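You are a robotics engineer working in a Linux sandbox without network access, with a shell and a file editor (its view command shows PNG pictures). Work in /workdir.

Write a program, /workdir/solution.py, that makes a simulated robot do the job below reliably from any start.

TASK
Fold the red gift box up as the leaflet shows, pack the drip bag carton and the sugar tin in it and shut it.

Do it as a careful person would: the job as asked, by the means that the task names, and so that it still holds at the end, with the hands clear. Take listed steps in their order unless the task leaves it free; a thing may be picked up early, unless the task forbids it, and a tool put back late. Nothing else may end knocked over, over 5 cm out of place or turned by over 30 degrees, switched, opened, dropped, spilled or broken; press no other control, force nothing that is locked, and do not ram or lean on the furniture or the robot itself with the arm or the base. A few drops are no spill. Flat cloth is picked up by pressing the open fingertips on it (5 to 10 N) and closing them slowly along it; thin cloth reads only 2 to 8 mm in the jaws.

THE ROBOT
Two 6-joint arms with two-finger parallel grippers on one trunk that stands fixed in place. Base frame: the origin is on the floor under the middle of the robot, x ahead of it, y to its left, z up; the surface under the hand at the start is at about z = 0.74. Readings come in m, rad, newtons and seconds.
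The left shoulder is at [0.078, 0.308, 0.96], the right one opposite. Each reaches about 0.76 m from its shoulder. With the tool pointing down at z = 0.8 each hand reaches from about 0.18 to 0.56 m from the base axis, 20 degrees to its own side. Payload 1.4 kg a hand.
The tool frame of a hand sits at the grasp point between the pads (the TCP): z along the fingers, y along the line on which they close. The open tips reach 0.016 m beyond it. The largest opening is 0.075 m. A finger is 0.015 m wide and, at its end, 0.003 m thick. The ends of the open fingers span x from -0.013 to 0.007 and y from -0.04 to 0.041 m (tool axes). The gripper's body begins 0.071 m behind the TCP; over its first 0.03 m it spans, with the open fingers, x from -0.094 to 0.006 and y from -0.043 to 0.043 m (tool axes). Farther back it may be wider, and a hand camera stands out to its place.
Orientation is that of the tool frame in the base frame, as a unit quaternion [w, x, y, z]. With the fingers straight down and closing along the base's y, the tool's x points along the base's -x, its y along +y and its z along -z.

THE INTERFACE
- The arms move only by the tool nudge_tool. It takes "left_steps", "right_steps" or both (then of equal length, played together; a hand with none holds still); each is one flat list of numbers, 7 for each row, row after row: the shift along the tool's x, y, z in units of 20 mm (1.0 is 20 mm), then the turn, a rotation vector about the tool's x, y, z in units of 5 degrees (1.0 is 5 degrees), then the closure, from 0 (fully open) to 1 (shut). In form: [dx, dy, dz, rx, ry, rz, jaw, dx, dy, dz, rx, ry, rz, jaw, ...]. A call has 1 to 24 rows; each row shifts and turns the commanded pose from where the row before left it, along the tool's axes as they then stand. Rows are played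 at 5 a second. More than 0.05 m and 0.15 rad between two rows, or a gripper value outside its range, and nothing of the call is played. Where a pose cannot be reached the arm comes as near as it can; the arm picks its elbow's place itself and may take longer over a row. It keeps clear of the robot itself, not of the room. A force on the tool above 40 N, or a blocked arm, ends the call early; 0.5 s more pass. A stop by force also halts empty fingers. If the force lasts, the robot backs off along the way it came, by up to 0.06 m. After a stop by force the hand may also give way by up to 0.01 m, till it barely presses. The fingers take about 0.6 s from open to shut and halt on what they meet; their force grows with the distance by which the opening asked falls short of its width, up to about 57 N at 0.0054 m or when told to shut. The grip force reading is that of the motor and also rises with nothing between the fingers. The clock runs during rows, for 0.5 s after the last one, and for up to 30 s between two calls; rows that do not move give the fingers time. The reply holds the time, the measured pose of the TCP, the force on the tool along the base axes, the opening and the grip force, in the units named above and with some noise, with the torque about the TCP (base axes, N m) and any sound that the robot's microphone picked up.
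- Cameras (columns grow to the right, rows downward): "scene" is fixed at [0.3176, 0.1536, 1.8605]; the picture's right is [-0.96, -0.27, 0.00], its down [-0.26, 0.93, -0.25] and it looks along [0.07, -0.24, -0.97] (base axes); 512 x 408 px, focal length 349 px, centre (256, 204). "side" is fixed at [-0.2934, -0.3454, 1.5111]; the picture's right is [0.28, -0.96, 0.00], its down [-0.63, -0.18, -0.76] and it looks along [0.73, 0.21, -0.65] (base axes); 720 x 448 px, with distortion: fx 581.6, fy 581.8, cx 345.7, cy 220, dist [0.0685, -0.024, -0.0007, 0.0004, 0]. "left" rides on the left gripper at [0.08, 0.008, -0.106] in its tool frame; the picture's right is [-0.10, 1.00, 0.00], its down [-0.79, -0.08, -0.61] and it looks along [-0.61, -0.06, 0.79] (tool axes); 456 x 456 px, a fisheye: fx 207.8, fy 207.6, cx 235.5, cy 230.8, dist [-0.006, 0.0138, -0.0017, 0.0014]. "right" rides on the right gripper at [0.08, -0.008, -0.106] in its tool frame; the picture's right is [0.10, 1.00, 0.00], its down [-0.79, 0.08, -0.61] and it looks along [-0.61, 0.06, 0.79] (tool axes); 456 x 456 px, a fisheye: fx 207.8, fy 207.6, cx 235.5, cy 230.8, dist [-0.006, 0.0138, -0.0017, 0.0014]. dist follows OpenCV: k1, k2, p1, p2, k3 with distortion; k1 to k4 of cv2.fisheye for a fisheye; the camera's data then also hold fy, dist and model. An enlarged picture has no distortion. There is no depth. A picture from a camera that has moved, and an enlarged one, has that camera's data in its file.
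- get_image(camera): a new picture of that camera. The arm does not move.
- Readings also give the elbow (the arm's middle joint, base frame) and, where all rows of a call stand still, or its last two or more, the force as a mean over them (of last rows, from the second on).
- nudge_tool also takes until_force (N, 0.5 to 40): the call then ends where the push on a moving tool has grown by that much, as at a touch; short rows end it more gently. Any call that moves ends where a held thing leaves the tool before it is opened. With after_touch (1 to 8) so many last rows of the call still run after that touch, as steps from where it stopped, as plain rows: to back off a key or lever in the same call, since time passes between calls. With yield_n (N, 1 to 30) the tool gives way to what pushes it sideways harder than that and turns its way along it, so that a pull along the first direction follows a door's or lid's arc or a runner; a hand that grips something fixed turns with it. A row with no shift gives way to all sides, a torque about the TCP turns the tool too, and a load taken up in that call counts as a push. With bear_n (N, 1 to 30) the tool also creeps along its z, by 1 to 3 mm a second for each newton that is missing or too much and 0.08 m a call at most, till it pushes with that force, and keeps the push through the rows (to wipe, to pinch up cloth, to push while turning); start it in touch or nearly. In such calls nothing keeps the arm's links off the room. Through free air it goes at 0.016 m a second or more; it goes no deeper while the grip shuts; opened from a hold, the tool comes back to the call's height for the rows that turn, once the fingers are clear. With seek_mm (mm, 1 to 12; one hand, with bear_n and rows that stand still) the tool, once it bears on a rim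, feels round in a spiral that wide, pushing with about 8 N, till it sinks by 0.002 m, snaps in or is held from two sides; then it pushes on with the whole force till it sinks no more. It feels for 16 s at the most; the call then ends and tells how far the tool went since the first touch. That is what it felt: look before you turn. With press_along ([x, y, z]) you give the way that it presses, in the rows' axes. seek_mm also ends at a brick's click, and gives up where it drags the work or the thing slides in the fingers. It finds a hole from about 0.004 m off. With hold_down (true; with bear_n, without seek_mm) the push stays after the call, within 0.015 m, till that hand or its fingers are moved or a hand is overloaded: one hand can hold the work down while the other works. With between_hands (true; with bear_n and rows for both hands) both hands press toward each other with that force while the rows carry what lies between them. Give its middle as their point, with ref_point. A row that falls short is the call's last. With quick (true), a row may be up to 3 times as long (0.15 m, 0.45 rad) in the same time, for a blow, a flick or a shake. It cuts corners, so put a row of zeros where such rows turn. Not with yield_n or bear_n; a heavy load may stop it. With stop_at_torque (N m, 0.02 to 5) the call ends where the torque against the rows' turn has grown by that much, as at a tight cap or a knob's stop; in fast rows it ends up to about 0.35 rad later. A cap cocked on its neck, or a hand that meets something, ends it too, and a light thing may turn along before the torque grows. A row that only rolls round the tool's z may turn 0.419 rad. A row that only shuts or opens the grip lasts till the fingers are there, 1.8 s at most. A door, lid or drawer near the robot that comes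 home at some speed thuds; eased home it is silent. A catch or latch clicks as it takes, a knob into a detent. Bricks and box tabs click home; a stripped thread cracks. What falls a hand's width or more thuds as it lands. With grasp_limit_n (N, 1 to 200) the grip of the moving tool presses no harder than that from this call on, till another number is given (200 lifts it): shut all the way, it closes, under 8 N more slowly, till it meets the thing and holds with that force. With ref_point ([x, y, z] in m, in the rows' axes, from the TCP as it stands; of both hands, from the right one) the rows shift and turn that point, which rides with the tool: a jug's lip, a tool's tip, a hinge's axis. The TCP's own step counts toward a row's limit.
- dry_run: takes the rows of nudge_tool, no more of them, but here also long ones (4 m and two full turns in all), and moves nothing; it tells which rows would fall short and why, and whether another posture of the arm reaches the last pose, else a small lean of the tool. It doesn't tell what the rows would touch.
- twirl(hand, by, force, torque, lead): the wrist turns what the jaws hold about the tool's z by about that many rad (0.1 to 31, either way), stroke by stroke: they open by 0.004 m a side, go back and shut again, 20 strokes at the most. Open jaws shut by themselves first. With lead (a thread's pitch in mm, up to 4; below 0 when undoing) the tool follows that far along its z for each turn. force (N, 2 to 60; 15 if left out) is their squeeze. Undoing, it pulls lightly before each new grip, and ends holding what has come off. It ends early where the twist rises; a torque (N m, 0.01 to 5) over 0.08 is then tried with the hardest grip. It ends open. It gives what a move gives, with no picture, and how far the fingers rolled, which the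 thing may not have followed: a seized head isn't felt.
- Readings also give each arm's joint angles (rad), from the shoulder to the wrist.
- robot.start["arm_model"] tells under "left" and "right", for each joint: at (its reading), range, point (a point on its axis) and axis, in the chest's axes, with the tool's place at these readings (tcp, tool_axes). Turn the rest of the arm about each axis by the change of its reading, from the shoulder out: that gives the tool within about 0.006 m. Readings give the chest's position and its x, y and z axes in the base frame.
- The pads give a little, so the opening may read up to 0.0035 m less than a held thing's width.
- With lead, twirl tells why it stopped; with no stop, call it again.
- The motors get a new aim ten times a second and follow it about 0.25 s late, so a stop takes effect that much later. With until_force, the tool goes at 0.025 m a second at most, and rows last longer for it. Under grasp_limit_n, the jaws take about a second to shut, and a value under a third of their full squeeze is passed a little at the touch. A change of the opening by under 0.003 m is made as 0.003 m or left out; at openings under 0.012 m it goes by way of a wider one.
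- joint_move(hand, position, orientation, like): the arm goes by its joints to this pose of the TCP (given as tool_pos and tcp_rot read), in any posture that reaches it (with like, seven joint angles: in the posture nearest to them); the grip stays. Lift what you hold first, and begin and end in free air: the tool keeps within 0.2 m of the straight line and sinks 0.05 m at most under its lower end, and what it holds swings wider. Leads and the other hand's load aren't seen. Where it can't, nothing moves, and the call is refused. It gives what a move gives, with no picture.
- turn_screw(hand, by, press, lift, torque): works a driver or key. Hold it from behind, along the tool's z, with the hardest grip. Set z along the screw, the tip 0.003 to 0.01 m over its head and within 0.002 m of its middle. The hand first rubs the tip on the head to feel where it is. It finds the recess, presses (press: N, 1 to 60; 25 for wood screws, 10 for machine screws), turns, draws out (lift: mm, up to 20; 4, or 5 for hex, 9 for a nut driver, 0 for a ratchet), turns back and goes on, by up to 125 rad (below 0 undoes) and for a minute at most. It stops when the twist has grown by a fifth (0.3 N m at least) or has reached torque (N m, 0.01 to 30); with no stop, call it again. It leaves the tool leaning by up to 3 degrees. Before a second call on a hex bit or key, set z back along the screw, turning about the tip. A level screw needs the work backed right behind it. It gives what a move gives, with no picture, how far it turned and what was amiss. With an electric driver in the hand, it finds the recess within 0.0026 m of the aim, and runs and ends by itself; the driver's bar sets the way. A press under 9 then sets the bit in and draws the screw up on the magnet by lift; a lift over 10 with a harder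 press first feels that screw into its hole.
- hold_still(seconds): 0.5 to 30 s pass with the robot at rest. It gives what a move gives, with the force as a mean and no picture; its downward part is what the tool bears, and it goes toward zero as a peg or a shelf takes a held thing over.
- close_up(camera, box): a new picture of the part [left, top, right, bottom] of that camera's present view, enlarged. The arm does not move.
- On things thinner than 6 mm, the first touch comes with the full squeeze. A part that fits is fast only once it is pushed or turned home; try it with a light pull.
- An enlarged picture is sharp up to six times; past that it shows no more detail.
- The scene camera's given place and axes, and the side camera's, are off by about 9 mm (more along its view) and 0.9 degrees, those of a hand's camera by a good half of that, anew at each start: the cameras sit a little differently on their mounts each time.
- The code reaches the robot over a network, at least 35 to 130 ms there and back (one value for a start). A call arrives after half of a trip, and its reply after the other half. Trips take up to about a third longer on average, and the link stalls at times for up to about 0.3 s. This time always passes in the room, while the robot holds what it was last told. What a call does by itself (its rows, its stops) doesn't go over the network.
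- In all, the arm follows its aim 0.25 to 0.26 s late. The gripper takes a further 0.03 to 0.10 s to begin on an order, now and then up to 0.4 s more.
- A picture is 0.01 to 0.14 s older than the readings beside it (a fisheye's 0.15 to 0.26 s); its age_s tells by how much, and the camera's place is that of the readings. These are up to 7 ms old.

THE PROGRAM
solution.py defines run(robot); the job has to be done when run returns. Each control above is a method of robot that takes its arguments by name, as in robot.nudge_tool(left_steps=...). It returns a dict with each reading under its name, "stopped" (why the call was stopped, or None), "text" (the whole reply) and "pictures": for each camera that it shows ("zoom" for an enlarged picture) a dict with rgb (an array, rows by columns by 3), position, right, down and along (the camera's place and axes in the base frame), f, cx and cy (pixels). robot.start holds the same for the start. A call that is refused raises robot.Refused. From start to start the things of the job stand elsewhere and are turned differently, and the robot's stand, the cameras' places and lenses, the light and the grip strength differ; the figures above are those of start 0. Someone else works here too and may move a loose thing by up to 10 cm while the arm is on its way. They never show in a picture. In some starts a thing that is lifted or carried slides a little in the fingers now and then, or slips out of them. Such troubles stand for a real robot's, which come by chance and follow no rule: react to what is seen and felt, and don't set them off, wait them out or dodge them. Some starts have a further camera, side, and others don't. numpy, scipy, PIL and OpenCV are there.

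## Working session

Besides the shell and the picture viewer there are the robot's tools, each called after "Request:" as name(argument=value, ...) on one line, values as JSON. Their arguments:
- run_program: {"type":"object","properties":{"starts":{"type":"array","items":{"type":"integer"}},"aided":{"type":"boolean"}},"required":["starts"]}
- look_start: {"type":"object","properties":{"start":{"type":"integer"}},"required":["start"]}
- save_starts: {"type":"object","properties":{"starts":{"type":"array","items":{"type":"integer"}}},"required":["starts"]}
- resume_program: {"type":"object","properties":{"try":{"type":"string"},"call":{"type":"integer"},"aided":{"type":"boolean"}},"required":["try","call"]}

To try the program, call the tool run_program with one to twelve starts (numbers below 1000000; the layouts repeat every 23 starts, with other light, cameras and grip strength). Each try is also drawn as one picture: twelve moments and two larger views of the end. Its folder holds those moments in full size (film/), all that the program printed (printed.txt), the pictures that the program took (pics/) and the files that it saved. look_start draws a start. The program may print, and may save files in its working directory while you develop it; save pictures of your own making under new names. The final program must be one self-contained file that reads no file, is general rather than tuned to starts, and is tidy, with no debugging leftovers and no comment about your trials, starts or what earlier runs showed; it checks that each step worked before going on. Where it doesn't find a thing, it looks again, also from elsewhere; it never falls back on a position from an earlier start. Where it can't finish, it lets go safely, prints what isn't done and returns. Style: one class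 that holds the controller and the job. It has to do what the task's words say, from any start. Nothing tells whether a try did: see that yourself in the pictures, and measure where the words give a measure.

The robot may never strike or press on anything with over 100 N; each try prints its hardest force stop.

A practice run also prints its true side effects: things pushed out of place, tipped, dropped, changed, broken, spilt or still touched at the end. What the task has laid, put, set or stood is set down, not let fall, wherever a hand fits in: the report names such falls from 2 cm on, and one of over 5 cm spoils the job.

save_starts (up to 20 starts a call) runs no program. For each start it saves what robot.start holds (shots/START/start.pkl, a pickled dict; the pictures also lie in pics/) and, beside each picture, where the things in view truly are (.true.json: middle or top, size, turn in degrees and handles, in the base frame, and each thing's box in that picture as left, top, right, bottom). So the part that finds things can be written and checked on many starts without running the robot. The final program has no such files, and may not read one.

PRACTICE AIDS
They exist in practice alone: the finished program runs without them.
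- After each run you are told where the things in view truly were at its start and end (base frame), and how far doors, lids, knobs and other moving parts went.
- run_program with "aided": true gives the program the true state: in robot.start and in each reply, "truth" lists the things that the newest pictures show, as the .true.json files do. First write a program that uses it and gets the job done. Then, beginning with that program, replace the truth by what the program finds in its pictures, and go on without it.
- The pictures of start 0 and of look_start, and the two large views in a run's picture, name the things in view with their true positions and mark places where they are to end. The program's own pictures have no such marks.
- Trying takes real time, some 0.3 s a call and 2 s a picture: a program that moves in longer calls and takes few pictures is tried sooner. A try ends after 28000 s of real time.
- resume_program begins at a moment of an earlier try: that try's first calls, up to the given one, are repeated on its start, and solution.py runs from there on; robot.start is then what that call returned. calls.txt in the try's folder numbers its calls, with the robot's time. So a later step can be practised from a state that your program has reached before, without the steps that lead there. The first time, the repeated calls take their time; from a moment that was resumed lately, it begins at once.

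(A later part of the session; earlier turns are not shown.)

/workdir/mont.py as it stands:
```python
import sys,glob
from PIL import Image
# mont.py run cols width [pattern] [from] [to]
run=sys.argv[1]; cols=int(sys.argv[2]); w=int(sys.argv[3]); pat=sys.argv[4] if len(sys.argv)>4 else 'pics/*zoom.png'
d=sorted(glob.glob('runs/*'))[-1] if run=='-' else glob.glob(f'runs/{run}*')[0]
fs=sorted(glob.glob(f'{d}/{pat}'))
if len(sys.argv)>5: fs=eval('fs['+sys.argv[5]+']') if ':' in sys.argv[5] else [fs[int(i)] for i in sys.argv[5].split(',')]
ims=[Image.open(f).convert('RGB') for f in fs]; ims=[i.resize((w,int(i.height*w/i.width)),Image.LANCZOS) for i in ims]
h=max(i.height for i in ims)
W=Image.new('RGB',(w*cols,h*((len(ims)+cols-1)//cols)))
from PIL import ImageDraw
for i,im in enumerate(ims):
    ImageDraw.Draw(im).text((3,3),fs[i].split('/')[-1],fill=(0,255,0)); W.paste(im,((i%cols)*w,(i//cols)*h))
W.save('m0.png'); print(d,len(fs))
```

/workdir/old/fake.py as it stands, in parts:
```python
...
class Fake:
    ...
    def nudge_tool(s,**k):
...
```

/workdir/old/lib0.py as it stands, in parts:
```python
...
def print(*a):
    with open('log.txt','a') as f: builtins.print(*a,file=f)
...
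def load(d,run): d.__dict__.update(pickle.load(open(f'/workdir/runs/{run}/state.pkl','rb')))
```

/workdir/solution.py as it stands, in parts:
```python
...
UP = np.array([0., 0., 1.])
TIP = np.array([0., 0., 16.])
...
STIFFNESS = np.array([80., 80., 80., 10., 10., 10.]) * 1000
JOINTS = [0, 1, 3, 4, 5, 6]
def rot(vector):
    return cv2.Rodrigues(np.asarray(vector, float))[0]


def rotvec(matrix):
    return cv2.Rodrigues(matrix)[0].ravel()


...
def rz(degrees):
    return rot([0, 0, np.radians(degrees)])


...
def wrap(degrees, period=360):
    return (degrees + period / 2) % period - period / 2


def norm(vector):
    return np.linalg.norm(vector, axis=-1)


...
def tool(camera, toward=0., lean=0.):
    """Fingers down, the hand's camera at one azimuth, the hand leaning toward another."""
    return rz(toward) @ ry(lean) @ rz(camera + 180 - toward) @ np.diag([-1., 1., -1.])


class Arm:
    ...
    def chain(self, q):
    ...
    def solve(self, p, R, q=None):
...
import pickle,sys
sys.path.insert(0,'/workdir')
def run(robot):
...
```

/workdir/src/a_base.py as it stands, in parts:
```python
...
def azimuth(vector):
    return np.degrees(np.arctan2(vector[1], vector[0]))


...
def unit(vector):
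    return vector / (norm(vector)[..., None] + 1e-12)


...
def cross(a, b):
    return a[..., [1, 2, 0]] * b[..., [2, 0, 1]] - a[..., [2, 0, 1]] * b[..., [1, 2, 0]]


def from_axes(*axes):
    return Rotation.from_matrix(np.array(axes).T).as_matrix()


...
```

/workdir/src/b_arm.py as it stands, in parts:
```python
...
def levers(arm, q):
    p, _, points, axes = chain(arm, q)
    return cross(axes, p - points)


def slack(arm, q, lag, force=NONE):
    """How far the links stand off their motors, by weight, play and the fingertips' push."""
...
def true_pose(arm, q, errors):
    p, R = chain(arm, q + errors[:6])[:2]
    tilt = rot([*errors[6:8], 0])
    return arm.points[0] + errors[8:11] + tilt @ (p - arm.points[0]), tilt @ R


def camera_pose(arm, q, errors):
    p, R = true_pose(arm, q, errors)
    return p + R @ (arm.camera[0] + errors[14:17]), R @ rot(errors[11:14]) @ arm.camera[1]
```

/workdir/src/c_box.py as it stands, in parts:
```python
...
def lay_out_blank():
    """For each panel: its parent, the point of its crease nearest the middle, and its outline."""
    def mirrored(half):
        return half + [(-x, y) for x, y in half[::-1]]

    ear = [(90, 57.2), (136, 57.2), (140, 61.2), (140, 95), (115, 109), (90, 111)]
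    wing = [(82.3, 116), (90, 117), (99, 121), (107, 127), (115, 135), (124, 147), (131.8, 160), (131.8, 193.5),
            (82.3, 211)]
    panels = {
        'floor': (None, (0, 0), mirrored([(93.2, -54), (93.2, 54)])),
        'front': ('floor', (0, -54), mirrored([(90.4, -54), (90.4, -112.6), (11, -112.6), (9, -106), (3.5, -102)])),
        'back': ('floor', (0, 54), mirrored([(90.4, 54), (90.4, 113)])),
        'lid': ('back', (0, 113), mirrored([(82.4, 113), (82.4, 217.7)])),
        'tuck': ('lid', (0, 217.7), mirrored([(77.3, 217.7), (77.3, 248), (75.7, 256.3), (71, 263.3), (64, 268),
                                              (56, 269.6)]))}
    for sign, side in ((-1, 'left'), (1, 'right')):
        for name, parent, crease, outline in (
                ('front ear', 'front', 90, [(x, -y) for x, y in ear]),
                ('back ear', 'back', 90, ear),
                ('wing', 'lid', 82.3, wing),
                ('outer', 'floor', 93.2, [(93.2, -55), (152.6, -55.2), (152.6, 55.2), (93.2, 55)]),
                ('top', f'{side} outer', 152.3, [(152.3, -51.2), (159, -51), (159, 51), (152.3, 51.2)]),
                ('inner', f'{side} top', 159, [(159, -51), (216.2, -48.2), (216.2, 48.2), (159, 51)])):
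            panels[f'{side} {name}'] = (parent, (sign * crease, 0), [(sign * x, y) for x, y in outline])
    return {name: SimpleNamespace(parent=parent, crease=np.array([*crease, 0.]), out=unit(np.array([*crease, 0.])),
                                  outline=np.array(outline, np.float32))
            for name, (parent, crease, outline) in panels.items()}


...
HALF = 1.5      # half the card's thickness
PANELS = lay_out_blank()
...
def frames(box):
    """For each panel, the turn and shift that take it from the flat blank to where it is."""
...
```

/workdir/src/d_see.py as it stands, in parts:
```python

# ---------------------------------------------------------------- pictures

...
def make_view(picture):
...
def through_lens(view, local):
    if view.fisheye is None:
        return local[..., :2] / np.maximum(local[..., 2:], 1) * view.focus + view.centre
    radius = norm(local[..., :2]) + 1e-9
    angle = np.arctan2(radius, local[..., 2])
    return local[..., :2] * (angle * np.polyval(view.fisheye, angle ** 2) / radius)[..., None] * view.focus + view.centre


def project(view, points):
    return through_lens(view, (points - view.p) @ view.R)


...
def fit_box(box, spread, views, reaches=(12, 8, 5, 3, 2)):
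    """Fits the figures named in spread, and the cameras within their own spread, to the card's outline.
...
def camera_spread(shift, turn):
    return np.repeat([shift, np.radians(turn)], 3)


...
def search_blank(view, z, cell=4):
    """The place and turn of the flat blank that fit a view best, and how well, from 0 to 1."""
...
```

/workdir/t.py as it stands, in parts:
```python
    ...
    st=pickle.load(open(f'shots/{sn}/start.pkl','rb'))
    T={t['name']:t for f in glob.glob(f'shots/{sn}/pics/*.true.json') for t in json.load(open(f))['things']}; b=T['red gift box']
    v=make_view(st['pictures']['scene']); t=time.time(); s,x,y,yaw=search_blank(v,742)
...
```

```bash
cd /workdir && cat >> src/d_see.py <<'E'


def finger_ends(opening):
    return np.array([[5.8, side * (opening / 2 + 1.7), -1.5] for side in (-1, 1)])


def find_finger_ends(view, camera, opening):
    """The pixels at which the two open fingers end, in an enlarged picture of the hand's own camera."""
    warmth = view.image[..., 0] - view.image[..., 2]
    dark = (warmth < np.maximum(.5 * cv2.dilate(warmth, np.ones((31, 31))), 15)).astype(np.float32)
    found = []
    for side, end in zip((-1, 1), finger_ends(opening)):
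        corners = end + [[0, 0, 0], [0, 4 * side, -20], [0, -1.7 * side, -20], [-25, -1.7 * side, -20]]
        pixels = through_lens(view, (corners - camera[0]) @ camera[1])
        shape = np.zeros((61, 61), np.float32)
        cv2.fillConvexPoly(shape, cv2.convexHull((pixels - pixels[0] + 30).astype(np.int32)), 1)
        score = cv2.filter2D(dark, -1, shape / shape.sum() - (1 - shape) / (1 - shape).sum() * 2)
        rows, columns = np.indices(score.shape)
        score[np.hypot(columns - pixels[0, 0], rows - pixels[0, 1]) > .17 * view.focus[0]] = -1
        _, best, _, (u, v) = cv2.minMaxLoc(score)
        near = (dark > 0) & (abs(columns - u) < 12) & (abs(rows - v) < 15)
        if best < .45 or not near.any():
            return None
        top = rows[near].min()
        found.append([columns[near & (rows < top + 4)].mean(), top - .5])
    return np.array(found)
E
cat > src/e_move.py <<'E'


class Trouble(Exception):
    """The job cannot go on."""


def way(p=None, R=None, opening=None, force=NONE, step=30., rest=0):
    """A waypoint of the fingertips: the force they are to exert there, the mm a row, and rows of rest after it."""
    return SimpleNamespace(p=p, R=R, opening=opening, force=np.asarray(force, float), step=step, rest=rest)


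class GiftPacker:
    def __init__(self, robot):
        self.robot = robot
        self.reading = robot.start
        self.left, self.right = self.arms = [self.make_arm('left', 1), self.make_arm('right', -1)]
        self.scene = make_view(robot.start['pictures']['scene'])
        self.scene_errors = np.zeros(6)
        self.box = dict(dict.fromkeys(PANELS, 0.), z=741.5)
        self.sessions = []
        self.grip_limit = None

    def make_arm(self, name, sign):
        start = self.robot.start
        model, chest = start['arm_model'][name], np.array(start['chest position'])
        turn = from_axes(*model['tool_axes'])
        low, high = np.array(model['range'])[JOINTS].T
        arm = SimpleNamespace(
            name=name, sign=sign, zero=np.array(model['at'])[JOINTS], low=low, high=high, turn=turn,
            points=(np.array(model['point'])[JOINTS] + chest) * 1000, axes=unit(np.array(model['axis'])[JOINTS]),
            tip=(np.array(model['tcp']) + chest) * 1000 + turn @ TIP, errors=np.zeros(len(ERROR_SPREAD)),
            opening=WIDE, sightings=[])
        self.adopt_reading(arm)
        tcp, R = arm.aim
        view = make_view(start['pictures'][name])
        arm.camera, arm.view = (R.T @ (view.p - tcp) - TIP, R.T @ view.R), view
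        return arm

    # ------------------------------------------------------------ moving

    def other(self, arm):
        return self.right if arm is self.left else self.left

    def joints(self, arm):
        return np.array(self.reading[f'{arm.name}_joint angles'])[JOINTS]

    def gap(self, arm):
        return self.reading[f'{arm.name}_opening'] * 1000

    def adopt_reading(self, arm):
        """Takes the pose that is read as the one commanded, as it is at the start and after a stop."""
        R = Rotation.from_quat(np.roll(self.reading[f'{arm.name}_tcp_rot'], -1)).as_matrix()
        arm.aim = np.array(self.reading[f'{arm.name}_tool_pos']) * 1000, R
        arm.order, arm.lag, arm.force = self.joints(arm), np.zeros(6), NONE
        arm.q = arm.order + arm.errors[:6]
        arm.p, arm.R = true_pose(arm, arm.order, arm.errors)

    def push(self, arm):
        """The force that the fingertips exert, from how far the soft joints are held off their orders."""
        q = self.joints(arm)
        A = levers(arm, q) / (STIFFNESS * FRICTION)[:, None]
        return np.linalg.lstsq(A, (arm.order - arm.lag - q) / FRICTION, rcond=None)[0]

    def links(self, arm, force=NONE):
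        q = self.joints(arm)
        return q + slack(arm, q, arm.lag, force)

    def felt(self, arm):
        """Where the fingertips truly are."""
        return true_pose(arm, self.links(arm, self.push(arm)), arm.errors)[0]

    def plan(self, arm, point):
        """The rows for one waypoint. Turns are made joint by joint, so that the wrist stays within its range."""
        p0, R0, q0, force0, opening0 = arm.p, arm.R, arm.q, arm.force, arm.opening
        p1 = p0 if point.p is None else np.asarray(point.p, float)
        R1 = R0 if point.R is None else point.R
        opening1 = opening0 if point.opening is None else point.opening
        turn = rotvec(R1 @ R0.T)
        far = norm(turn) > .8
        q1 = solve(arm, p1, R1)[0] if far else q0
        sweep = abs(q1 - q0).sum() if far else norm(turn)
        count = int(max(norm(p1 - p0) / point.step, sweep / min(.12, point.step / 100),
                        norm(point.force - force0) * 3 / point.step)) + 1
        rows = []
        for share in np.arange(1, count + 1) / count:
            if far and share < 1:
                R = true_pose(arm, q0 + share * (q1 - q0) - arm.errors[:6], arm.errors)[1]
            else:
                R = rot(turn * share) @ R0
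            arm.p, arm.R, arm.force = p0 + share * (p1 - p0), R, force0 + share * (point.force - force0)
            arm.opening = opening0 + share * (opening1 - opening0)
            rows += self.order(arm)
        return rows + [[0.] * 6 + rows[-1][6:]] * point.rest

    def order(self, arm):
        """Rows to the arm's new target, which is set off by what its force and the joints' friction will take."""
        q = solve(arm, arm.p, arm.R, arm.q)[0]
        arm.lag, arm.q = np.clip(arm.lag + 2 * (q - arm.q), -FRICTION, FRICTION), q
        motors = q - arm.errors[:6] - slack(arm, q, arm.lag, arm.force)
        arm.order = np.clip(motors + arm.lag + levers(arm, q) @ arm.force / STIFFNESS, arm.low, arm.high)
        tip, R1 = chain(arm, arm.order)[:2]
        (p0, R0), p1 = arm.aim, tip - R1 @ TIP
        arm.aim, turn = (p1, R1), rotvec(R0.T @ R1)
        count = int(max(norm(p1 - p0) / 48, norm(turn) / .145)) + 1
        closure = np.clip(1 - arm.opening / WIDE, 0, 1)
        return [[*(p1 - p0) @ R0 @ rot(turn * i / count) / count / 20, *np.degrees(turn) / count / 5, closure]
                for i in range(count)]

    def play(self, plans, grip):
        length = max(len(rows) for _, rows in plans)
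        for _, rows in plans:
            rows += [[0.] * 6 + rows[-1][6:]] * (length - len(rows))
        for first in range(0, length, 24):
            call = {f'{arm.name}_steps': np.ravel(rows[first:first + 24]).tolist() for arm, rows in plans}
            if grip:
                call['grasp_limit_n'] = grip
            self.reading = self.robot.nudge_tool(**call)
            if self.reading['stopped']:
                for arm, _ in plans:
                    self.adopt_reading(arm)
                return False
        return True

    def move(self, arm, *points, grip=None):
        """Moves one hand through waypoints; tells whether it went without a stop."""
        return self.play([(arm, [row for point in points for row in self.plan(arm, point)])], grip)

    def move_both(self, *pairs):
        """Moves the hands in step through pairs of waypoints, the left hand's first."""
        plans = [(arm, []) for arm in self.arms]
        for pair in pairs:
            for (arm, rows), point in zip(plans, pair):
                rows += self.plan(arm, point)
            length = max(len(rows) for _, rows in plans)
            for _, rows in plans:
                rows += [[0.] * 6 + rows[-1][6:]] * (length - len(rows))
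        return self.play(plans, None)

    def rise(self, arm, height):
        """Waypoints that draw a hand back along its fingers, then up to this height over the table."""
        top = self.box['z'] + height
        back = arm.p - arm.R[:, 2] * np.clip(top - arm.p[2], 0, 40)
        return [way(step=15), way(back, step=20), way([*back[:2], max(top, back[2])])]

    def over(self, arm, p, R, opening, height):
        """Waypoints to above a place, crossing at this height over the table."""
        return self.rise(arm, height) + [way([*p[:2], max(p[2], self.box['z'] + height)], R, opening, step=40)]

    def park(self, *arms, height=120):
        for arm in arms:
            place = np.array([270, 450 * arm.sign, 1000.])
            if norm(arm.p - place) > 1:
                self.move(arm, *self.over(arm, place, tool(180), WIDE, height))

    def at(self, x, y, z=0., box=None):
        """A point of the box frame in the base frame."""
        box = box or self.box
        return rz(box['yaw']) @ [x, y, z] + [box['x'], box['y'], box['z']]

    def along(self, x, y, z=0.):
        return rz(self.box['yaw']) @ [x, y, z]
E
cat > src/f_look.py <<'E'

    # ------------------------------------------------------------ looking

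    def enlarged(self, camera, view, pixel, half):
        height, width = view.image.shape[:2]
        half = min(half, height / 2 - 1)
        u, v = np.clip(pixel, half, [width - half, height - half])
        frame = [int(u - half), int(v - half), int(u + half), int(v + half)]
        return make_view(self.robot.close_up(camera=camera, box=frame)['pictures']['zoom'])

    def scene_view(self, p=None, radius=0):
        """A picture from above: all of it, or enlarged around a point."""
        if p is None:
            view = make_view(self.robot.get_image(camera='scene')['pictures']['scene'])
        else:
            half = radius * self.scene.focus[0] / ((p - self.scene.p) @ self.scene.R[:, 2])
            view = self.enlarged('scene', self.scene, project(self.scene, p), half)
        view.p, view.R = view.p + self.scene_errors[:3], rot(self.scene_errors[3:]) @ view.R
        view.spread = camera_spread(.5, .02)
        return view

    def hand_view(self, arm):
        self.reading = self.robot.hold_still(seconds=.5)
        view = make_view(self.robot.get_image(camera=arm.name)['pictures'][arm.name])
        view.links = self.links(arm, arm.force)
        view.p, view.R = camera_pose(arm, view.links, arm.errors)
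        view.spread = camera_spread(.8, .2)
        return view

    def find_blank(self):
        for _ in range(3):
            score, x, y, yaw = search_blank(self.scene_view(), self.box['z'])
            if score > .5:
                self.box.update(x=x, y=y, yaw=yaw)
                view = self.scene_view(self.at(0, 70), 250)
                self.box = fit_box(self.box, dict(x=20, y=20, yaw=10), [view])[0]
                return view
            self.park(*self.arms)
        raise Trouble('the flat box was not found')

    def calibrate(self, stations):
        """Learns how the arms and cameras are off, by looking at the flat blank from several stations."""
        for _ in range(3):
            view = self.find_blank()
            view.spread = camera_spread(15, 1.5)
            session = SimpleNamespace(box=dict(self.box), sights=[], shift=np.zeros(3))
            session.sights.append((None, view, fit_box(self.box, {}, [view], (5, 3, 2))[1]))
            self.sessions.append(session)
            middle = np.clip(self.at(0, 60), [390, -50, 0], [440, 50, 1000])
            for arm in self.arms:
                for x, y, z, camera, toward, lean in stations:
                    R = tool(camera * arm.sign, toward * arm.sign, lean)
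                    self.move(arm, way(middle + [x, y * arm.sign, z], R, WIDE, step=40))
                    self.sight_blank(arm, session)
                self.park(arm)
            before = dict(self.box)
            self.find_blank()
            if norm(self.at(0, 200) - self.at(0, 200, box=before)) + norm(self.at(0, 0) - self.at(0, 0, box=before)) < 6:
                return
            self.sessions.pop()
        raise Trouble('the flat box does not lie still')

    def sight_blank(self, arm, session):
        view = self.hand_view(arm)
        if len(arm.sightings) < 3:
            zoom = self.enlarged(arm.name, arm.view, through_lens(arm.view, -arm.camera[0] @ arm.camera[1]),
                                 .45 * arm.view.focus[0])
            ends = find_finger_ends(zoom, arm.camera, self.gap(arm))
            if ends is not None:
                arm.sightings.append((zoom, self.gap(arm), ends))
        turn = rz(session.box['yaw'] - self.box['yaw'])
        view.p, view.R = self.at(0, 0, box=session.box) + turn @ (view.p - self.at(0, 0)), turn @ view.R
        view.spread = camera_spread(15, 4)
        doubt = fit_box(session.box, {}, [view], (35, 28, 20, 14, 9, 5, 3, 2))[1]
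        if view.support > 70:
            session.sights.append((arm, view, doubt + np.diag(camera_spread(.4, .1) ** 2)))
            self.adjust()

    def adjust(self):
        """Finds the errors of both arms and of the scene camera, and the table's height, that explain all sights."""
        size = len(ERROR_SPREAD)
        spread = np.r_[ERROR_SPREAD, ERROR_SPREAD, camera_spread(12, .9), 15, [50] * 3 * len(self.sessions)]
        whiten = {id(view): np.linalg.inv(np.linalg.cholesky(doubt))
                  for session in self.sessions for _, view, doubt in session.sights}

        def unpack(scaled):
            left, right, scene, height, shifts = np.split(scaled * spread, [size, 2 * size, 2 * size + 6, 2 * size + 7])
            return {'left': left, 'right': right}, scene, 741.5 + height[0], shifts.reshape(-1, 3)

        def misfit(scaled):
            errors, scene, z, shifts = unpack(scaled)
            groups = []
            for session, (x, y, yaw) in zip(self.sessions, shifts):
                origin, back = self.at(0, 0, box=session.box), rz(-yaw)
                for arm, view, _ in session.sights:
                    p, R = (camera_pose(arm, view.links, errors[arm.name]) if arm else
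                            (self.scene.p + scene[:3], rot(scene[3:]) @ self.scene.R))
                    p = origin + back @ (p - [origin[0] + x, origin[1] + y, z])
                    groups.append(whiten[id(view)] @ np.r_[p - view.p, rotvec(back @ R @ view.R.T)])
            for arm in self.arms:
                p, R = arm.camera[0] + errors[arm.name][14:], rot(errors[arm.name][11:14]) @ arm.camera[1]
                groups += [(through_lens(zoom, (finger_ends(gap) - p) @ R) - ends).ravel()
                           for zoom, gap, ends in arm.sightings]
            return np.concatenate([group / (1 + group @ group / 16) ** .3 for group in groups] + [scaled])

        guess = np.r_[self.left.errors, self.right.errors, self.scene_errors, self.box['z'] - 741.5,
                      np.concatenate([session.shift for session in self.sessions])]
        errors, self.scene_errors, z, shifts = unpack(least_squares(misfit, guess / spread, ftol=1e-3, max_nfev=25).x)
        self.left.errors, self.right.errors = errors['left'], errors['right']
        for session, shift in zip(self.sessions, shifts):
            session.shift = shift
        self.box.update({key: session.box[key] + change for key, change in zip(('x', 'y', 'yaw'), shift)}, z=z)
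E
cat > src/g_drag.py <<'E'

    # ------------------------------------------------------------ bringing the blank within reach

    def on_the_way(self, goal, share):
        """The blank's pose that far along toward a goal, turning about the middle of its outline."""
        yaw = self.box['yaw'] + share * wrap(goal['yaw'] - self.box['yaw'])
        x, y, _ = (1 - share) * self.at(0, 60) + share * self.at(0, 60, box=goal) - rz(yaw) @ [0, 60, 0]
        return dict(self.box, x=x, y=y, yaw=yaw)

    def drag_turn(self, arm, p):
        toward = azimuth(arm.points[0] - p)
        return tool(toward + 30 * arm.sign, toward - 25 * arm.sign, 27)

    def choose_spots(self, poses):
        """Two spots of the blank that the hands can follow farthest through these poses, and how far."""
        spots = np.array([(x, y) for x in (-190, -130, -65, 0, 65, 130, 190) for y in (-25, 25)]
                         + [(x, y) for x in (-55, 0, 55) for y in (-80, 85, 140, 190, 240)], float)
        tracks = np.array([[self.at(*spot, box=pose) for pose in poses] for spot in spots])
        room = [np.minimum(560 - norm((tracks - arm.points[0])[..., :2]), tracks[..., 0] - 300) for arm in self.arms]
        apart = tracks[:, None] - tracks[None]
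        margin = np.minimum(np.minimum(room[0][:, None], room[1][None]),
                            np.minimum(apart[..., 1] - 110, norm(apart) - 170))
        score = np.clip(np.minimum.accumulate(margin, -1), -1, 60)
        score = (100 * (score >= 0) + score / len(poses)).sum(-1)
        i, j = np.unravel_index(score.argmax(), score.shape)
        return spots[[i, j]], (np.minimum.accumulate(margin[i, j]) >= 0).sum()

    def drag_blank(self, goal):
        """Slides the flat blank to a pose under the fingertips of both hands."""
        for _ in range(7):
            if norm(self.at(0, 0) - self.at(0, 0, box=goal)) < 15 and abs(wrap(goal['yaw'] - self.box['yaw'])) < 6:
                return
            poses = [self.on_the_way(goal, share) for share in np.linspace(0, 1, 17)]
            spots, count = self.choose_spots(poses)
            tracks = np.array([[self.at(*spot, HALF, pose) for pose in poses[:max(count, 2)]] for spot in spots])
            for arm, track in zip(self.arms, tracks):
                R = self.drag_turn(arm, track[0])
                self.move(arm, *self.over(arm, track[0], R, 0, 90), way(track[0] + 15 * UP))
            pairs = [[way(track[0], step=6) for track in tracks], [way(force=-8 * UP, step=6)] * 2]
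            for i in range(1, tracks.shape[1]):
                pairs.append([way(track[i], self.drag_turn(arm, track[i]), force=3 * unit(track[i] - track[i - 1]) - 8 * UP,
                                  step=20) for arm, track in zip(self.arms, tracks)])
            self.move_both(*pairs)
            self.move_both([way(self.felt(arm), force=-4 * UP, step=6) for arm in self.arms])
            self.move_both([way(arm.p + 40 * UP, step=10) for arm in self.arms])
            self.park(*self.arms)
            self.find_blank()
        raise Trouble('the flat box could not be slid within reach')
E
cat > dev.py <<'E'


# ================================================================ DEV ONLY
import pickle, sys, time, builtins, traceback, glob, copy
sys.path.insert(0, '/workdir')
np.set_printoptions(suppress=True, linewidth=220, precision=1)
def log(*a):
    with open('log.txt', 'a') as f: builtins.print(*a, file=f)
TN = {'front wall': 'front', 'back wall': 'back', 'lid': 'lid', 'tuck flap': 'tuck'}
for _s in ('left', 'right'):
    for _a, _b in (('front ear', 'front ear'), ('back ear', 'back ear'), ('outer wall', 'outer'), ('wall top', 'top'), ('inner wall', 'inner'), ('lid wing', 'wing')): TN[f'{_s} {_a}'] = f'{_s} {_b}'
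def short(n): return ''.join(w[0] for w in n.split()).upper() if ' ' in n else n
class Proxy:
    def __init__(s, robot): s._r = robot; s.n = 0; s.start = robot.start; s.Refused = robot.Refused; s.T = {}; s.heard = []; s.note(robot.start)
    def note(s, r):
        for t in r.get('truth', []): s.T[TN.get(t['name'].replace('red gift box ', ''), t['name'])] = t
        if r.get('stopped'): log('   STOPPED', s.n, r['stopped'])
        for k in r:
            if 'sound' in k or 'hear' in k: log('   SOUND', s.n, k, r[k])
    def __getattr__(s, k):
        def f(**kw):
            s.n += 1; r = getattr(s._r, k)(**kw); s.note(r); return r
        return f
class Dev(GiftPacker):
    verbose = False
    def angles(s): return {k: t['now'] for k, t in s.robot.T.items() if 'now' in t and k in PANELS}
    def tell(s, *a):
        T = s.robot.T; b = T.get('red gift box'); pose = ''
        if b and hasattr(s, 'gauge'): pose = 'dbox %s' % (np.r_[rz(-s.box['yaw']) @ (np.array(b['centre']) * 1000 + s.gauge[:3] - s.at(0, 0)), wrap(b['yaw'] + s.gauge[3] - s.box['yaw']), b['tilt']].round().astype(int))
        A = s.angles(); old = getattr(s, 'told', {}); s.told = {k: v if abs(v - old.get(k, 0)) > .9 else old.get(k, 0) for k, v in A.items()}
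        log(f'[{s.robot.n}]', *a, pose, ' '.join(f'{short(k)}={v:.0f}' for k, v in sorted(A.items()) if abs(v - old.get(k, 0)) > .9))
    def set_gauge(s):
        b = s.robot.T.get('red gift box')
        if b: s.gauge = np.r_[s.at(0, 0) - np.array(b['centre']) * 1000, wrap(s.box['yaw'] - b['yaw'])]; log('gauge', s.gauge)
    def cheat(s): s.box.update(s.angles())
    def loc(s, p): return rz(-s.box['yaw']) @ (p - s.at(0, 0))
    def order(s, arm):
        r = super().order(arm); m = solve(arm, arm.p, arm.R, arm.q)[1]
        if m > 3 and m > getattr(s, 'miss', (0,))[0]: s.miss = (m, arm.name, arm.p.round(), arm.q.round(2).tolist())
        return r
    def play(s, plans, grip):
        ok = super().play(plans, grip)
        if hasattr(s, 'miss'): log('   IK MISS', s.robot.n, s.miss); del s.miss
        for l in s.reading['text'].split('\n'):
            if 'short' in l: log('   SHORT', s.robot.n, l[:200])
        if s.verbose: s.tell(*[f'{a.name[0]} {s.loc(a.p).round().astype(int)} e{(s.loc(s.felt(a)) - s.loc(a.p)).round().astype(int)} F{(rz(-s.box["yaw"]) @ s.push(a)).round().astype(int)} o{s.gap(a):.0f}' for a, _ in plans])
        return ok
    def shot(s, p=(0, 0, 40), r=170):
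        v = s.side; P = s.at(*p); s.enlarged('side', v, project(v, P), r * v.focus[0] / norm(P - v.p))
    def save(s, name):
        d = copy.deepcopy({k: v for k, v in s.__dict__.items() if k not in ('robot', 'reading', 'verbose')})
        for v in [v for x in d['sessions'] for _, v, _ in x.sights] + [z[0] for a in d['arms'] for z in a.sightings]: v.image = None
        for v in [d['scene'], d['side']] + [a.view for a in d['arms']]:
            if v: v.image = np.zeros(v.image.shape[:2], bool)
        pickle.dump((d, s.robot.n, s.robot.T), open(f'{name}.pkl', 'wb')); s.tell('SAVED', name, 't=%.0f' % s.reading['t'], 'real %.0f' % (time.time() - T0))
T0 = time.time()
def begin(robot, state=None):
    P = Proxy(robot)
    if state is None:
        s = Dev(P); s.side = make_view(robot.start['pictures']['side']) if 'side' in robot.start['pictures'] else None; return s
    run, name = state.split('/')
    d, P.n, T = pickle.load(open(glob.glob(f'/workdir/runs/{run}*/{name}.pkl')[0], 'rb')); P.T = {**T, **P.T}
    s = Dev.__new__(Dev); s.__dict__.update(d); s.robot = P; s.reading = robot.start; return s
def run(robot):
    try: main(robot)
    except Exception: log(traceback.format_exc()[-900:])
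E
cat > mk <<'E'
#!/bin/bash
# ./mk -> final solution; ./mk - <<E (dev main) -> dev solution
cd /workdir
if [ -z "$1" ]; then cat src/*.py > solution.py; else cat src/*.py dev.py > solution.py; cat "$1" >> solution.py; fi
python -m py_compile solution.py
E
chmod +x mk
./mk - <<'E'
ST1=[(0,100,170,150,140,0),(50,-20,110,200,140,30),(-20,0,90,90,190,25),(-30,90,80,200,60,35)]
ST2=[(60,120,110,110,80,30),(0,-40,70,180,100,50),(-40,130,60,220,140,10),(-30,-20,110,130,120,5),(10,80,70,180,180,30)]
def main(robot):
    s=begin(robot); s.park(*s.arms,height=200); s.calibrate(ST1); s.set_gauge()
    def rep():
        for a in s.arms: log(a.name,np.degrees(a.errors[:8]),a.errors[8:11],np.degrees(a.errors[11:14]),a.errors[14:],len(a.sightings),[v.support for x in s.sessions for b,v,_ in x.sights if b is a])
    rep(); s.save('cal')
    sg=1 if abs(wrap(s.box['yaw']))<90 else -1
    s.verbose=True
    s.drag_blank(dict(s.box,x=420,y=-50*sg,yaw=90-90*sg)); s.verbose=False
    s.calibrate(ST2); rep(); s.set_gauge(); s.save('side')
E
```

```text
(no output)
```

Request:
run_program(starts=[1], aided=true)

```text
start 1: the program ran to its end; ended at 235 s after 113 calls; force stops 0; side effects: none; picture: runs/018_start1/film.png
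truly, at the start (base frame, m): red gift box middle [0.446, -0.007, 0.747], turned -59.0 degrees; drip bag carton middle [0.507, 0.315, 0.754], turned -146.0 degrees; red gift box inside top [0.45, -0.005, 0.748], turned -59.0 degrees; sugar tin middle [0.461, -0.354, 0.754], turned -160.0 degrees; red gift box left inner wall middle [0.348, 0.154, 0.747], turned to 0.0 degrees (shut 90.0, open 0.0); red gift box left wall top middle [0.365, 0.127, 0.747], turned to 0.0 degrees (shut 90.0, open 0.0)
truly, at the end (base frame, m): red gift box middle [0.432, -0.045, 0.747], turned -5.0 degrees; drip bag carton middle [0.507, 0.315, 0.754], turned -146.0 degrees; red gift box inside top [0.433, -0.041, 0.748], turned -5.0 degrees; sugar tin middle [0.461, -0.354, 0.754], turned -160.0 degrees; red gift box tuck flap middle [0.452, 0.198, 0.747], turned to 0.0 degrees (shut 90.0, open 0.0); red gift box left lid wing middle [0.342, 0.129, 0.747], turned to 0.0 degrees (shut 90.0, open 0.0); red gift box left front ear middle [0.312, -0.117, 0.747], turned to 0.0 degrees (shut 90.0, open 0.0); red gift box front wall middle [0.426, -0.127, 0.747], turned to -0.0 degrees (shut 90.0, open 0.0)
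truly, parts that move: red gift box left inner wall turns from 90 (shut) to 0 (open) degrees: 0 at the start, 0 to 0 on the way, 0 at the end; red gift box left wall top turns from 90 (shut) to 0 (open) degrees: 0 at the start, 0 to 0 on the way, -0 at the end; red gift box right front ear turns from 90 (shut) to 0 (open) degrees: -0 at the start, -0 to -0 on the way, 0 at the end; red gift box left back ear turns from 90 (shut) to 0 (open) degrees: 0 at the start, 0 to 0.1 on the way, 0.1 at the end; red gift box left outer wall turns from 90 (shut) to 0 (open) degrees: -0 at the start, -0 to -0 on the way, 0 at the end; red gift box left lid wing turns from 90 (shut) to 0 (open) degrees: 0 at the start, 0 to 0 on the way, 0 at the end; red gift box back wall turns from 90 (shut) to 0 (open) degrees: -0 at the start, -0 to -0 on the way, -0 at the end; red gift box left front ear turns from 90 (shut) to 0 (open) degrees: -0 at the start, -0 to -0 on the way, 0 at the end
```

```bash
cd /workdir && ./L; tail -3 $(ls -d runs/* | tail -1)/calls.txt | cut -c1-200
```

```text
 IK MISS 22 (np.float64(28.47317599499091), 'right', array([440., -76., 912.]), [0.53, 1.0, 0.55, 1.51, 1.57, 0.01])
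gauge [-4.9 -2.4 0.8 -0.1]
left [-0.4 0.1 0.4 -1.1 -2.3 -1.3 0. -1.1] [-3.9 0.7 0.3] [0.3 0. -0.] [4.8 -2.8 -5.9] 3 [np.int64(309), np.int64(244), np.int64(323), np.int64(249)]
right [-0.3 -0.1 0.3 1.3 -0.5 -1. -0. -0.8] [2.4 -0.9 -0.4] [-0.4 0.1 -0.1] [-3.5 3.8 -0.8] 3 [np.int64(332), np.int64(233), np.int64(266), np.int64(224)]
[42] SAVED cal t=67 real 46 dbox [0 0 0 0 0] 
[43] l [-55 140 16] e[-2 -5 1] F[0 0 -1] o0 dbox [0 0 0 0 0] 
[44] r [0 -80 16] e[-2 -2 -3] F[1 -1 1] o0 dbox [0 0 0 0 0] 
[45] l [-124 -14 2] e[0 30 1] F[0 -7 -7] o0 r [93 -80 2] e[-1 -5 1] F[2 4 -11] o0 dbox [25 -23 0 32 0] 
[46] l [-124 15 2] e[-2 0 -2] F[0 0 -5] o0 r [91 -85 2] e[-1 1 1] F[0 0 -5] o0 dbox [25 -23 0 33 0] 
[47] l [-124 15 42] e[1 3 2] F[1 0 -1] o0 r [91 -85 42] e[2 1 2] F[0 0 -1] o0 dbox [25 -23 0 33 0] 
[48] l [-482 89 252] e[-1 -1 1] F[0 0 -1] o75 dbox [25 -23 0 33 0] 
[49] r [290 -373 252] e[4 1 -1] F[0 0 0] o75 dbox [25 -23 0 33 0] 
[52] l [-55 140 16] e[-3 -4 -2] F[-1 0 1] o0 dbox [0 1 0 1 0] 
[53] r [55 -80 16] e[-2 -1 -2] F[0 0 0] o0 dbox [0 1 0 1 0] 
[54] l [-121 87 2] e[5 7 3] F[-2 -3 -10] o0 r [76 -59 2] e[-2 -3 0] F[2 4 -8] o0 dbox [-6 0 0 17 0] 
[55] l [-116 95 4] e[-1 2 -1] F[0 0 -5] o0 r [74 -62 2] e[1 0 1] F[0 0 -4] o0 dbox [-6 0 0 17 0] 
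[56] l [-116 95 44] e[0 0 0] F[0 0 0] o0 r [74 -62 42] e[1 -1 1] F[0 0 0] o0 dbox [-6 0 0 17 0] 
[57] l [-369 366 252] e[2 1 4] F[0 0 -3] o75 dbox [-6 0 0 17 0] 
[58] r [38 -437 252] e[0 0 1] F[0 0 -1] o74 dbox [-6 0 0 17 0] 
[61] l [-55 140 16] e[-4 3 -2] F[0 0 -1] o0 dbox [0 1 0 0 0] 
[62] r [55 -80 16] e[-6 2 -3] F[0 -1 1] o0 dbox [0 1 0 0 0] 
[63] l [-84 118 2] e[7 6 2] F[-3 -3 -9] o0 r [62 -80 2] e[-1 -2 1] F[4 2 -9] o0 dbox [1 -5 0 6 0] 
[64] l [-77 124 4] e[-1 4 -1] F[0 -1 -4] o0 r [62 -82 2] e[0 0 1] F[0 0 -5] o0 dbox [1 -5 0 6 0] 
[65] l [-77 124 44] e[2 3 3] F[1 -1 -3] o0 r [62 -82 42] e[1 -1 2] F[0 1 -1] o0 dbox [1 -7 0 5 0] 
[66] l [-240 456 252] e[-3 3 0] F[0 0 1] o75 dbox [1 -7 0 5 0] 
[67] r [-84 -430 252] e[1 1 -1] F[0 0 0] o75 dbox [1 -7 0 5 0] 
left [-0.4 0.3 0.4 -1.1 -2.5 -1.3 0.1 -1.3] [-3.6 0.5 0.3] [0.3 0.1 -0.1] [4.7 -2.9 -5.9] 3 [np.int64(309), np.int64(244), np.int64(323), np.int64(249), np.int64(315), np.int64(179), np.int64(235), np.int64(288), np.int64(236)]
right [-0.3 0. 0.3 1.3 -0.6 -1.1 -0. -0.9] [2.5 -0.8 -0.3] [-0.4 0. -0.1] [-3.3 3.9 -1.] 3 [np.int64(332), np.int64(233), np.int64(266), np.int64(224), np.int64(312), np.int64(191), np.int64(180), np.int64(252), np.int64(218)]
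gauge [-4.7 -2.1 1.1 0.1]
[113] SAVED side t=234 real 188 dbox [0 0 0 0 0] 
111 233.9 s nudge_tool
112 234.1 s get_image
113 234.6 s close_up
```

```bash
cd /workdir
python - <<'E'
s=open('/workdir/src/g_drag.py').read()
s=s.replace("np.minimum(apart[..., 1] - 110, norm(apart) - 170))","np.minimum(apart[..., 1] - 110, (norm(apart) - 260) / 2))")
open('/workdir/src/g_drag.py','w').write(s)
s=open('/workdir/src/b_arm.py').read()
s+='''

def finger_points(opening, sides):
    """Points on the edges of the fingers, from between their tips, in the tool's axes."""
    z = -np.arange(0., 75, 2)
    heel = np.interp(-z, [0, 61, 74], [-6, -56, -90])
    thickness = np.interp(-z, [0, 28, 74], [2.5, 7, 23])
    return np.concatenate([np.c_[x + 0 * z, side * (opening / 2 + y + 0 * z), z]
                           for side in sides for x in (6, heel) for y in (0, thickness)])
'''
open('/workdir/src/b_arm.py','w').write(s)
E
cat > src/h_walls.py <<'E'

    # ------------------------------------------------------------ folding a panel

    def on_panel(self, name, angle, radius, aside=0.):
        """A point in a panel folded to this angle, the way from its crease to that point, and the way it folds."""
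        panel = PANELS[name]
        R, t = frames({**self.box, name: angle})[name]
        return R @ (panel.crease + radius * panel.out + aside * abs(cross(panel.out, UP))) + t, R @ panel.out, R[:, 2]

    def against(self, name, angle, radius, aside, R, opening=0., sides=(-1, 1), step=8., spring=1.):
        """The waypoint at which the fingers hold a panel at this angle, from its outside."""
        p, out, normal = self.on_panel(name, angle, radius, aside)
        panel = PANELS[name]
        length = ((panel.outline - panel.crease[:2]) @ panel.out[:2]).max()
        width = np.ptp(panel.outline @ cross(panel.out, UP)[:2])
        shift = R @ [0, np.mean(sides) * opening / 2, 0]
        points = finger_points(opening, sides) @ R.T - shift
        depth = (points @ normal)[radius + points @ out < max(length, radius + 3)].max()
        force = spring * CREASE * width * spring_back(angle) / radius * normal
        return way(p - shift - (depth + HALF) * normal, R, opening, force, step)

    def hold_down(self, arm, p, R, force, height=70):
        self.move(arm, *self.over(arm, p, R, 0, height), way(p + 12 * UP, step=20), way(p, step=5),
                  way(force=force, step=8))

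    def lift_edge(self, arm, name, aside, R, angle=34):
        """Raises a flat panel a little, by pressing a fingertip against its cut edge and going up with it."""
        panel = PANELS[name]
        length = ((panel.outline - panel.crease[:2]) @ panel.out[:2]).max()
        edge, out, _ = self.on_panel(name, 0, length, aside)
        offset = 2.5 * out - HALF * UP
        landing = edge + offset + 8 * out
        points = self.over(arm, landing, R, 0, 70)
        points += [way(landing + 12 * UP, step=20), way(landing, step=5), way(force=-3 * UP, step=5),
                   way(edge + offset, force=-2.5 * UP - 2 * out, step=3), way(force=-2.5 * UP - 5 * out, step=3),
                   way(force=-UP - 5 * out, step=3)]
        for a in np.linspace(0, angle, 6)[1:]:
            edge, out, _ = self.on_panel(name, a, length, aside)
            points.append(way(edge + offset, force=UP - 5 * out, step=4))
        points.append(way(edge + offset + 15 * out + 15 * unit(out * [1, 1, 0]), step=6))
        self.move(arm, *points)

    def slide_under(self, arm, name, aside, R, depth):
        """Waypoints that slide the slanted fingers along the table, under the raised edge of a panel."""
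        panel = PANELS[name]
        length = ((panel.outline - panel.crease[:2]) @ panel.out[:2]).max()
        edge, out, _ = self.on_panel(name, 0, length, aside)
        return [way(edge + 22 * out + 25 * UP, R, 0, step=15), way(edge + 12 * out + UP, step=6),
                way(force=-1.5 * UP, step=5), way(edge - depth * out + UP, force=-UP - 2 * out, step=3)]
E
cat >> src/c_box.py <<'E'


CREASE = .01    # N mm for each mm of a crease and each degree that it wants to spring back


def spring_back(angle):
    return min(angle, 11.6 + .32 * angle)
E
./mk - <<'E'
def main(robot):
    s=begin(robot,'018/side'); s.verbose=True
    L,F=s.left,s.right; y=s.box['yaw']
    s.hold_down(L,s.at(-35,20,HALF+2),tool(y+180,y+90,45),s.along(0,-2,-14))
    s.lift_edge(F,'front',-35,tool(y+180,y-90,3)); s.shot()
    R=tool(y+180,y-90,50)
    s.move(F,*s.slide_under(F,'front',-35,R,12)); s.shot()
    for A in([20,35,50],[70,90]): s.move(F,*[s.against('front',a,42,-35,R) for a in A])
    s.move(F,s.against('front',30,42,-35,R,spring=0))
    for A in([60,90,105,120],[135],[150]): s.move(F,*[s.against('front',a,42,-35,R) for a in A])
    s.shot()
    s.move(F,*[s.against('front',a,45,-35,R,spring=0) for a in(130,100,65)]); s.shot(); s.save('front')
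E
```

```text
(no output)
```

Request:
resume_program(try="018_start1", call=113, aided=true)

```text
start 1: the program ran to its end; ended at 272 s after 17 calls; force stops 0; side effects: gift box is still touched; picture: runs/019_start1/film.png
truly, at the start (base frame, m): red gift box middle [0.446, -0.007, 0.747], turned -59.0 degrees; drip bag carton middle [0.507, 0.315, 0.754], turned -146.0 degrees; red gift box inside top [0.45, -0.005, 0.748], turned -59.0 degrees; sugar tin middle [0.461, -0.354, 0.754], turned -160.0 degrees; red gift box left inner wall middle [0.348, 0.154, 0.747], turned to 0.0 degrees (shut 90.0, open 0.0); red gift box left wall top middle [0.365, 0.127, 0.747], turned to 0.0 degrees (shut 90.0, open 0.0)
truly, at the end (base frame, m): red gift box middle [0.432, -0.045, 0.747], turned -5.0 degrees; drip bag carton middle [0.507, 0.315, 0.754], turned -146.0 degrees; red gift box inside top [0.433, -0.041, 0.748], turned -5.0 degrees; sugar tin middle [0.461, -0.354, 0.754], turned -160.0 degrees; red gift box front wall middle [0.426, -0.127, 0.747], turned to 0.2 degrees (shut 90.0, open 0.0); red gift box back wall middle [0.439, 0.039, 0.747], turned to 0.0 degrees (shut 90.0, open 0.0); red gift box left front ear middle [0.313, -0.117, 0.747], turned to 0.0 degrees (shut 90.0, open 0.0); red gift box left back ear middle [0.326, 0.046, 0.747], turned to 0.1 degrees (shut 90.0, open 0.0); red gift box left outer wall middle [0.31, -0.035, 0.747], turned to 0.0 degrees (shut 90.0, open 0.0); red gift box left wall top middle [0.277, -0.032, 0.747], turned to -0.0 degrees (shut 90.0, open 0.0); red gift box lid middle [0.446, 0.12, 0.747], turned to -0.0 degrees (shut 90.0, open 0.0); red gift box left lid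 wing middle [0.342, 0.129, 0.747], turned to 0.0 degrees (shut 90.0, open 0.0); red gift box left inner wall middle [0.245, -0.029, 0.747], turned to 0.0 degrees (shut 90.0, open 0.0); red gift box right front ear middle [0.539, -0.135, 0.747], turned to 0.0 degrees (shut 90.0, open 0.0); red gift box right back ear middle [0.552, 0.028, 0.747], turned to 0.1 degrees (shut 90.0, open 0.0); red gift box right outer wall middle [0.555, -0.054, 0.747], turned to 0.0 degrees (shut 90.0, open 0.0)
truly, parts that move: red gift box left inner wall turns from 90 (shut) to 0 (open) degrees: 0 at the start, 0 to 0 on the way, 0 at the end; red gift box left wall top turns from 90 (shut) to 0 (open) degrees: 0 at the start, 0 to 0 on the way, -0 at the end; red gift box right front ear turns from 90 (shut) to 0 (open) degrees: -0 at the start, -0 to -0 on the way, 0 at the end; red gift box left back ear turns from 90 (shut) to 0 (open) degrees: 0 at the start, 0 to 0.1 on the way, 0.1 at the end; red gift box left outer wall turns from 90 (shut) to 0 (open) degrees: -0 at the start, -0 to -0 on the way, 0 at the end; red gift box left lid wing turns from 90 (shut) to 0 (open) degrees: 0 at the start, 0 to 0 on the way, 0 at the end; red gift box back wall turns from 90 (shut) to 0 (open) degrees: -0 at the start, -0 to -0 on the way, 0 at the end; red gift box left front ear turns from 90 (shut) to 0 (open) degrees: -0 at the start, -0 to -0 on the way, 0 at the end
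```

```bash
cd /workdir && ./L; python mont.py - 2 600
```

```text
[115] l [-35 20 4] e[-6 0 -1] F[0 -2 -14] o0 dbox [0 0 0 0 0] 
[117] r [-35 -133 40] e[-2 -1 -1] F[0 0 0] o0 dbox [0 0 0 0 0] 
[120] r [-35 -101 1] e[3 -11 -2] F[0 7 -4] o0 dbox [0 1 0 0 0] 
[122] r [-35 -84 30] e[-3 1 0] F[0 0 1] o0 dbox [0 1 0 0 0] 
[123] r [-35 -57 42] e[-2 6 2] F[0 -1 1] o0 dbox [0 1 0 0 0] 
[124] r [-35 -95 13] e[1 0 -2] F[0 0 0] o0 dbox [0 1 0 0 0] 
[125] r [-35 -35 37] e[0 5 -2] F[0 -1 0] o0 dbox [0 1 0 0 0] 
[126] r [-35 -26 31] e[0 3 -4] F[0 -1 0] o0 dbox [0 0 0 0 0] 
[127] r [-35 -19 23] e[-1 -1 -8] F[0 0 0] o0 dbox [0 0 0 0 0] 
[129] r [-35 -76 39] e[-2 -4 -4] F[0 1 -1] o0 dbox [0 0 0 0 0] 
[130] SAVED front t=272 real 200 dbox [0 0 0 0 0] 
runs/019_start1 5
```

```bash
cd /workdir && python - <<'E'
s=open('/workdir/dev.py').read()
s=s.replace("    def shot(s","""    split = False
    def move(s, arm, *points, **kw):
        if not s.split: return super().move(arm, *points, **kw)
        k = next((i for i, p in enumerate(points) if p.step <= s.split), len(points) - 1)
        return all([GiftPacker.move(s, arm, *points[:k + 1], **kw)] + [GiftPacker.move(s, arm, p, **kw) for p in points[k + 1:]])
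    def shot(s""").replace("'reading', 'verbose')","'reading', 'verbose', 'split')")
s=s.replace("        A = s.angles(); old","        if pose == getattr(s, 'oldpose', ''): pose = ''\n        else: s.oldpose = pose\n        A = s.angles(); old")
open('/workdir/dev.py','w').write(s)
E
./mk - <<'E'
def main(robot):
    s=begin(robot,'018/side'); s.verbose=True
    L,F=s.left,s.right; y=s.box['yaw']
    s.hold_down(L,s.at(-35,20,HALF+2),tool(y+180,y+90,45),s.along(0,-2,-14))
    s.split=6
    s.lift_edge(F,'front',-35,tool(y+180,y-90,3)); s.shot()
    log(s.reading['text'][:900])
E
```

```text
(no output)
```

Request:
resume_program(try="018_start1", call=113, aided=true)

```text
start 1: the program ran to its end; ended at 257 s after 14 calls; force stops 0; side effects: gift box is still touched; picture: runs/020_start1/film.png
truly, at the start (base frame, m): red gift box middle [0.446, -0.007, 0.747], turned -59.0 degrees; drip bag carton middle [0.507, 0.315, 0.754], turned -146.0 degrees; red gift box inside top [0.45, -0.005, 0.748], turned -59.0 degrees; sugar tin middle [0.461, -0.354, 0.754], turned -160.0 degrees; red gift box left inner wall middle [0.348, 0.154, 0.747], turned to 0.0 degrees (shut 90.0, open 0.0); red gift box left wall top middle [0.365, 0.127, 0.747], turned to 0.0 degrees (shut 90.0, open 0.0)
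truly, at the end (base frame, m): red gift box middle [0.432, -0.045, 0.747], turned -5.0 degrees; drip bag carton middle [0.507, 0.315, 0.754], turned -146.0 degrees; red gift box inside top [0.433, -0.041, 0.748], turned -5.0 degrees; sugar tin middle [0.461, -0.354, 0.754], turned -160.0 degrees; red gift box back wall middle [0.439, 0.039, 0.747], turned to -0.0 degrees (shut 90.0, open 0.0); red gift box front wall middle [0.426, -0.128, 0.747], turned to 0.6 degrees (shut 90.0, open 0.0); red gift box left back ear middle [0.326, 0.046, 0.747], turned to 0.1 degrees (shut 90.0, open 0.0); red gift box left outer wall middle [0.31, -0.035, 0.747], turned to 0.0 degrees (shut 90.0, open 0.0); red gift box left front ear middle [0.312, -0.117, 0.747], turned to 0.0 degrees (shut 90.0, open 0.0); red gift box left wall top middle [0.277, -0.032, 0.747], turned to -0.0 degrees (shut 90.0, open 0.0); red gift box lid middle [0.446, 0.12, 0.747], turned to 0.0 degrees (shut 90.0, open 0.0); red gift box left lid wing middle [0.342, 0.129, 0.747], turned to 0.0 degrees (shut 90.0, open 0.0); red gift box left inner wall middle [0.245, -0.03, 0.747], turned to 0.0 degrees (shut 90.0, open 0.0); red gift box right back ear middle [0.552, 0.028, 0.747], turned to 0.1 degrees (shut 90.0, open 0.0); red gift box right outer wall middle [0.555, -0.055, 0.747], turned to 0.0 degrees (shut 90.0, open 0.0); red gift box right front ear middle [0.539, -0.136, 0.747], turned to 0.0 degrees (shut 90.0, open 0.0)
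truly, parts that move: red gift box left inner wall turns from 90 (shut) to 0 (open) degrees: 0 at the start, 0 to 0 on the way, 0 at the end; red gift box left wall top turns from 90 (shut) to 0 (open) degrees: 0 at the start, 0 to 0 on the way, -0 at the end; red gift box tuck flap turns from 90 (shut) to 0 (open) degrees: 0 at the start, 0 to 0 on the way, 0 at the end; red gift box left lid wing turns from 90 (shut) to 0 (open) degrees: 0 at the start, 0 to 0 on the way, 0 at the end; red gift box left front ear turns from 90 (shut) to 0 (open) degrees: 0 at the start, 0 to 0 on the way, 0 at the end; red gift box front wall turns from 90 (shut) to 0 (open) degrees: -0 at the start, -0 to 0.6 on the way, 0.6 at the end; red gift box back wall turns from 90 (shut) to 0 (open) degrees: -0 at the start, -0 to -0 on the way, -0 at the end; red gift box left back ear turns from 90 (shut) to 0 (open) degrees: 0.1 at the start, 0.1 to 0.1 on the way, 0.1 at the end
```

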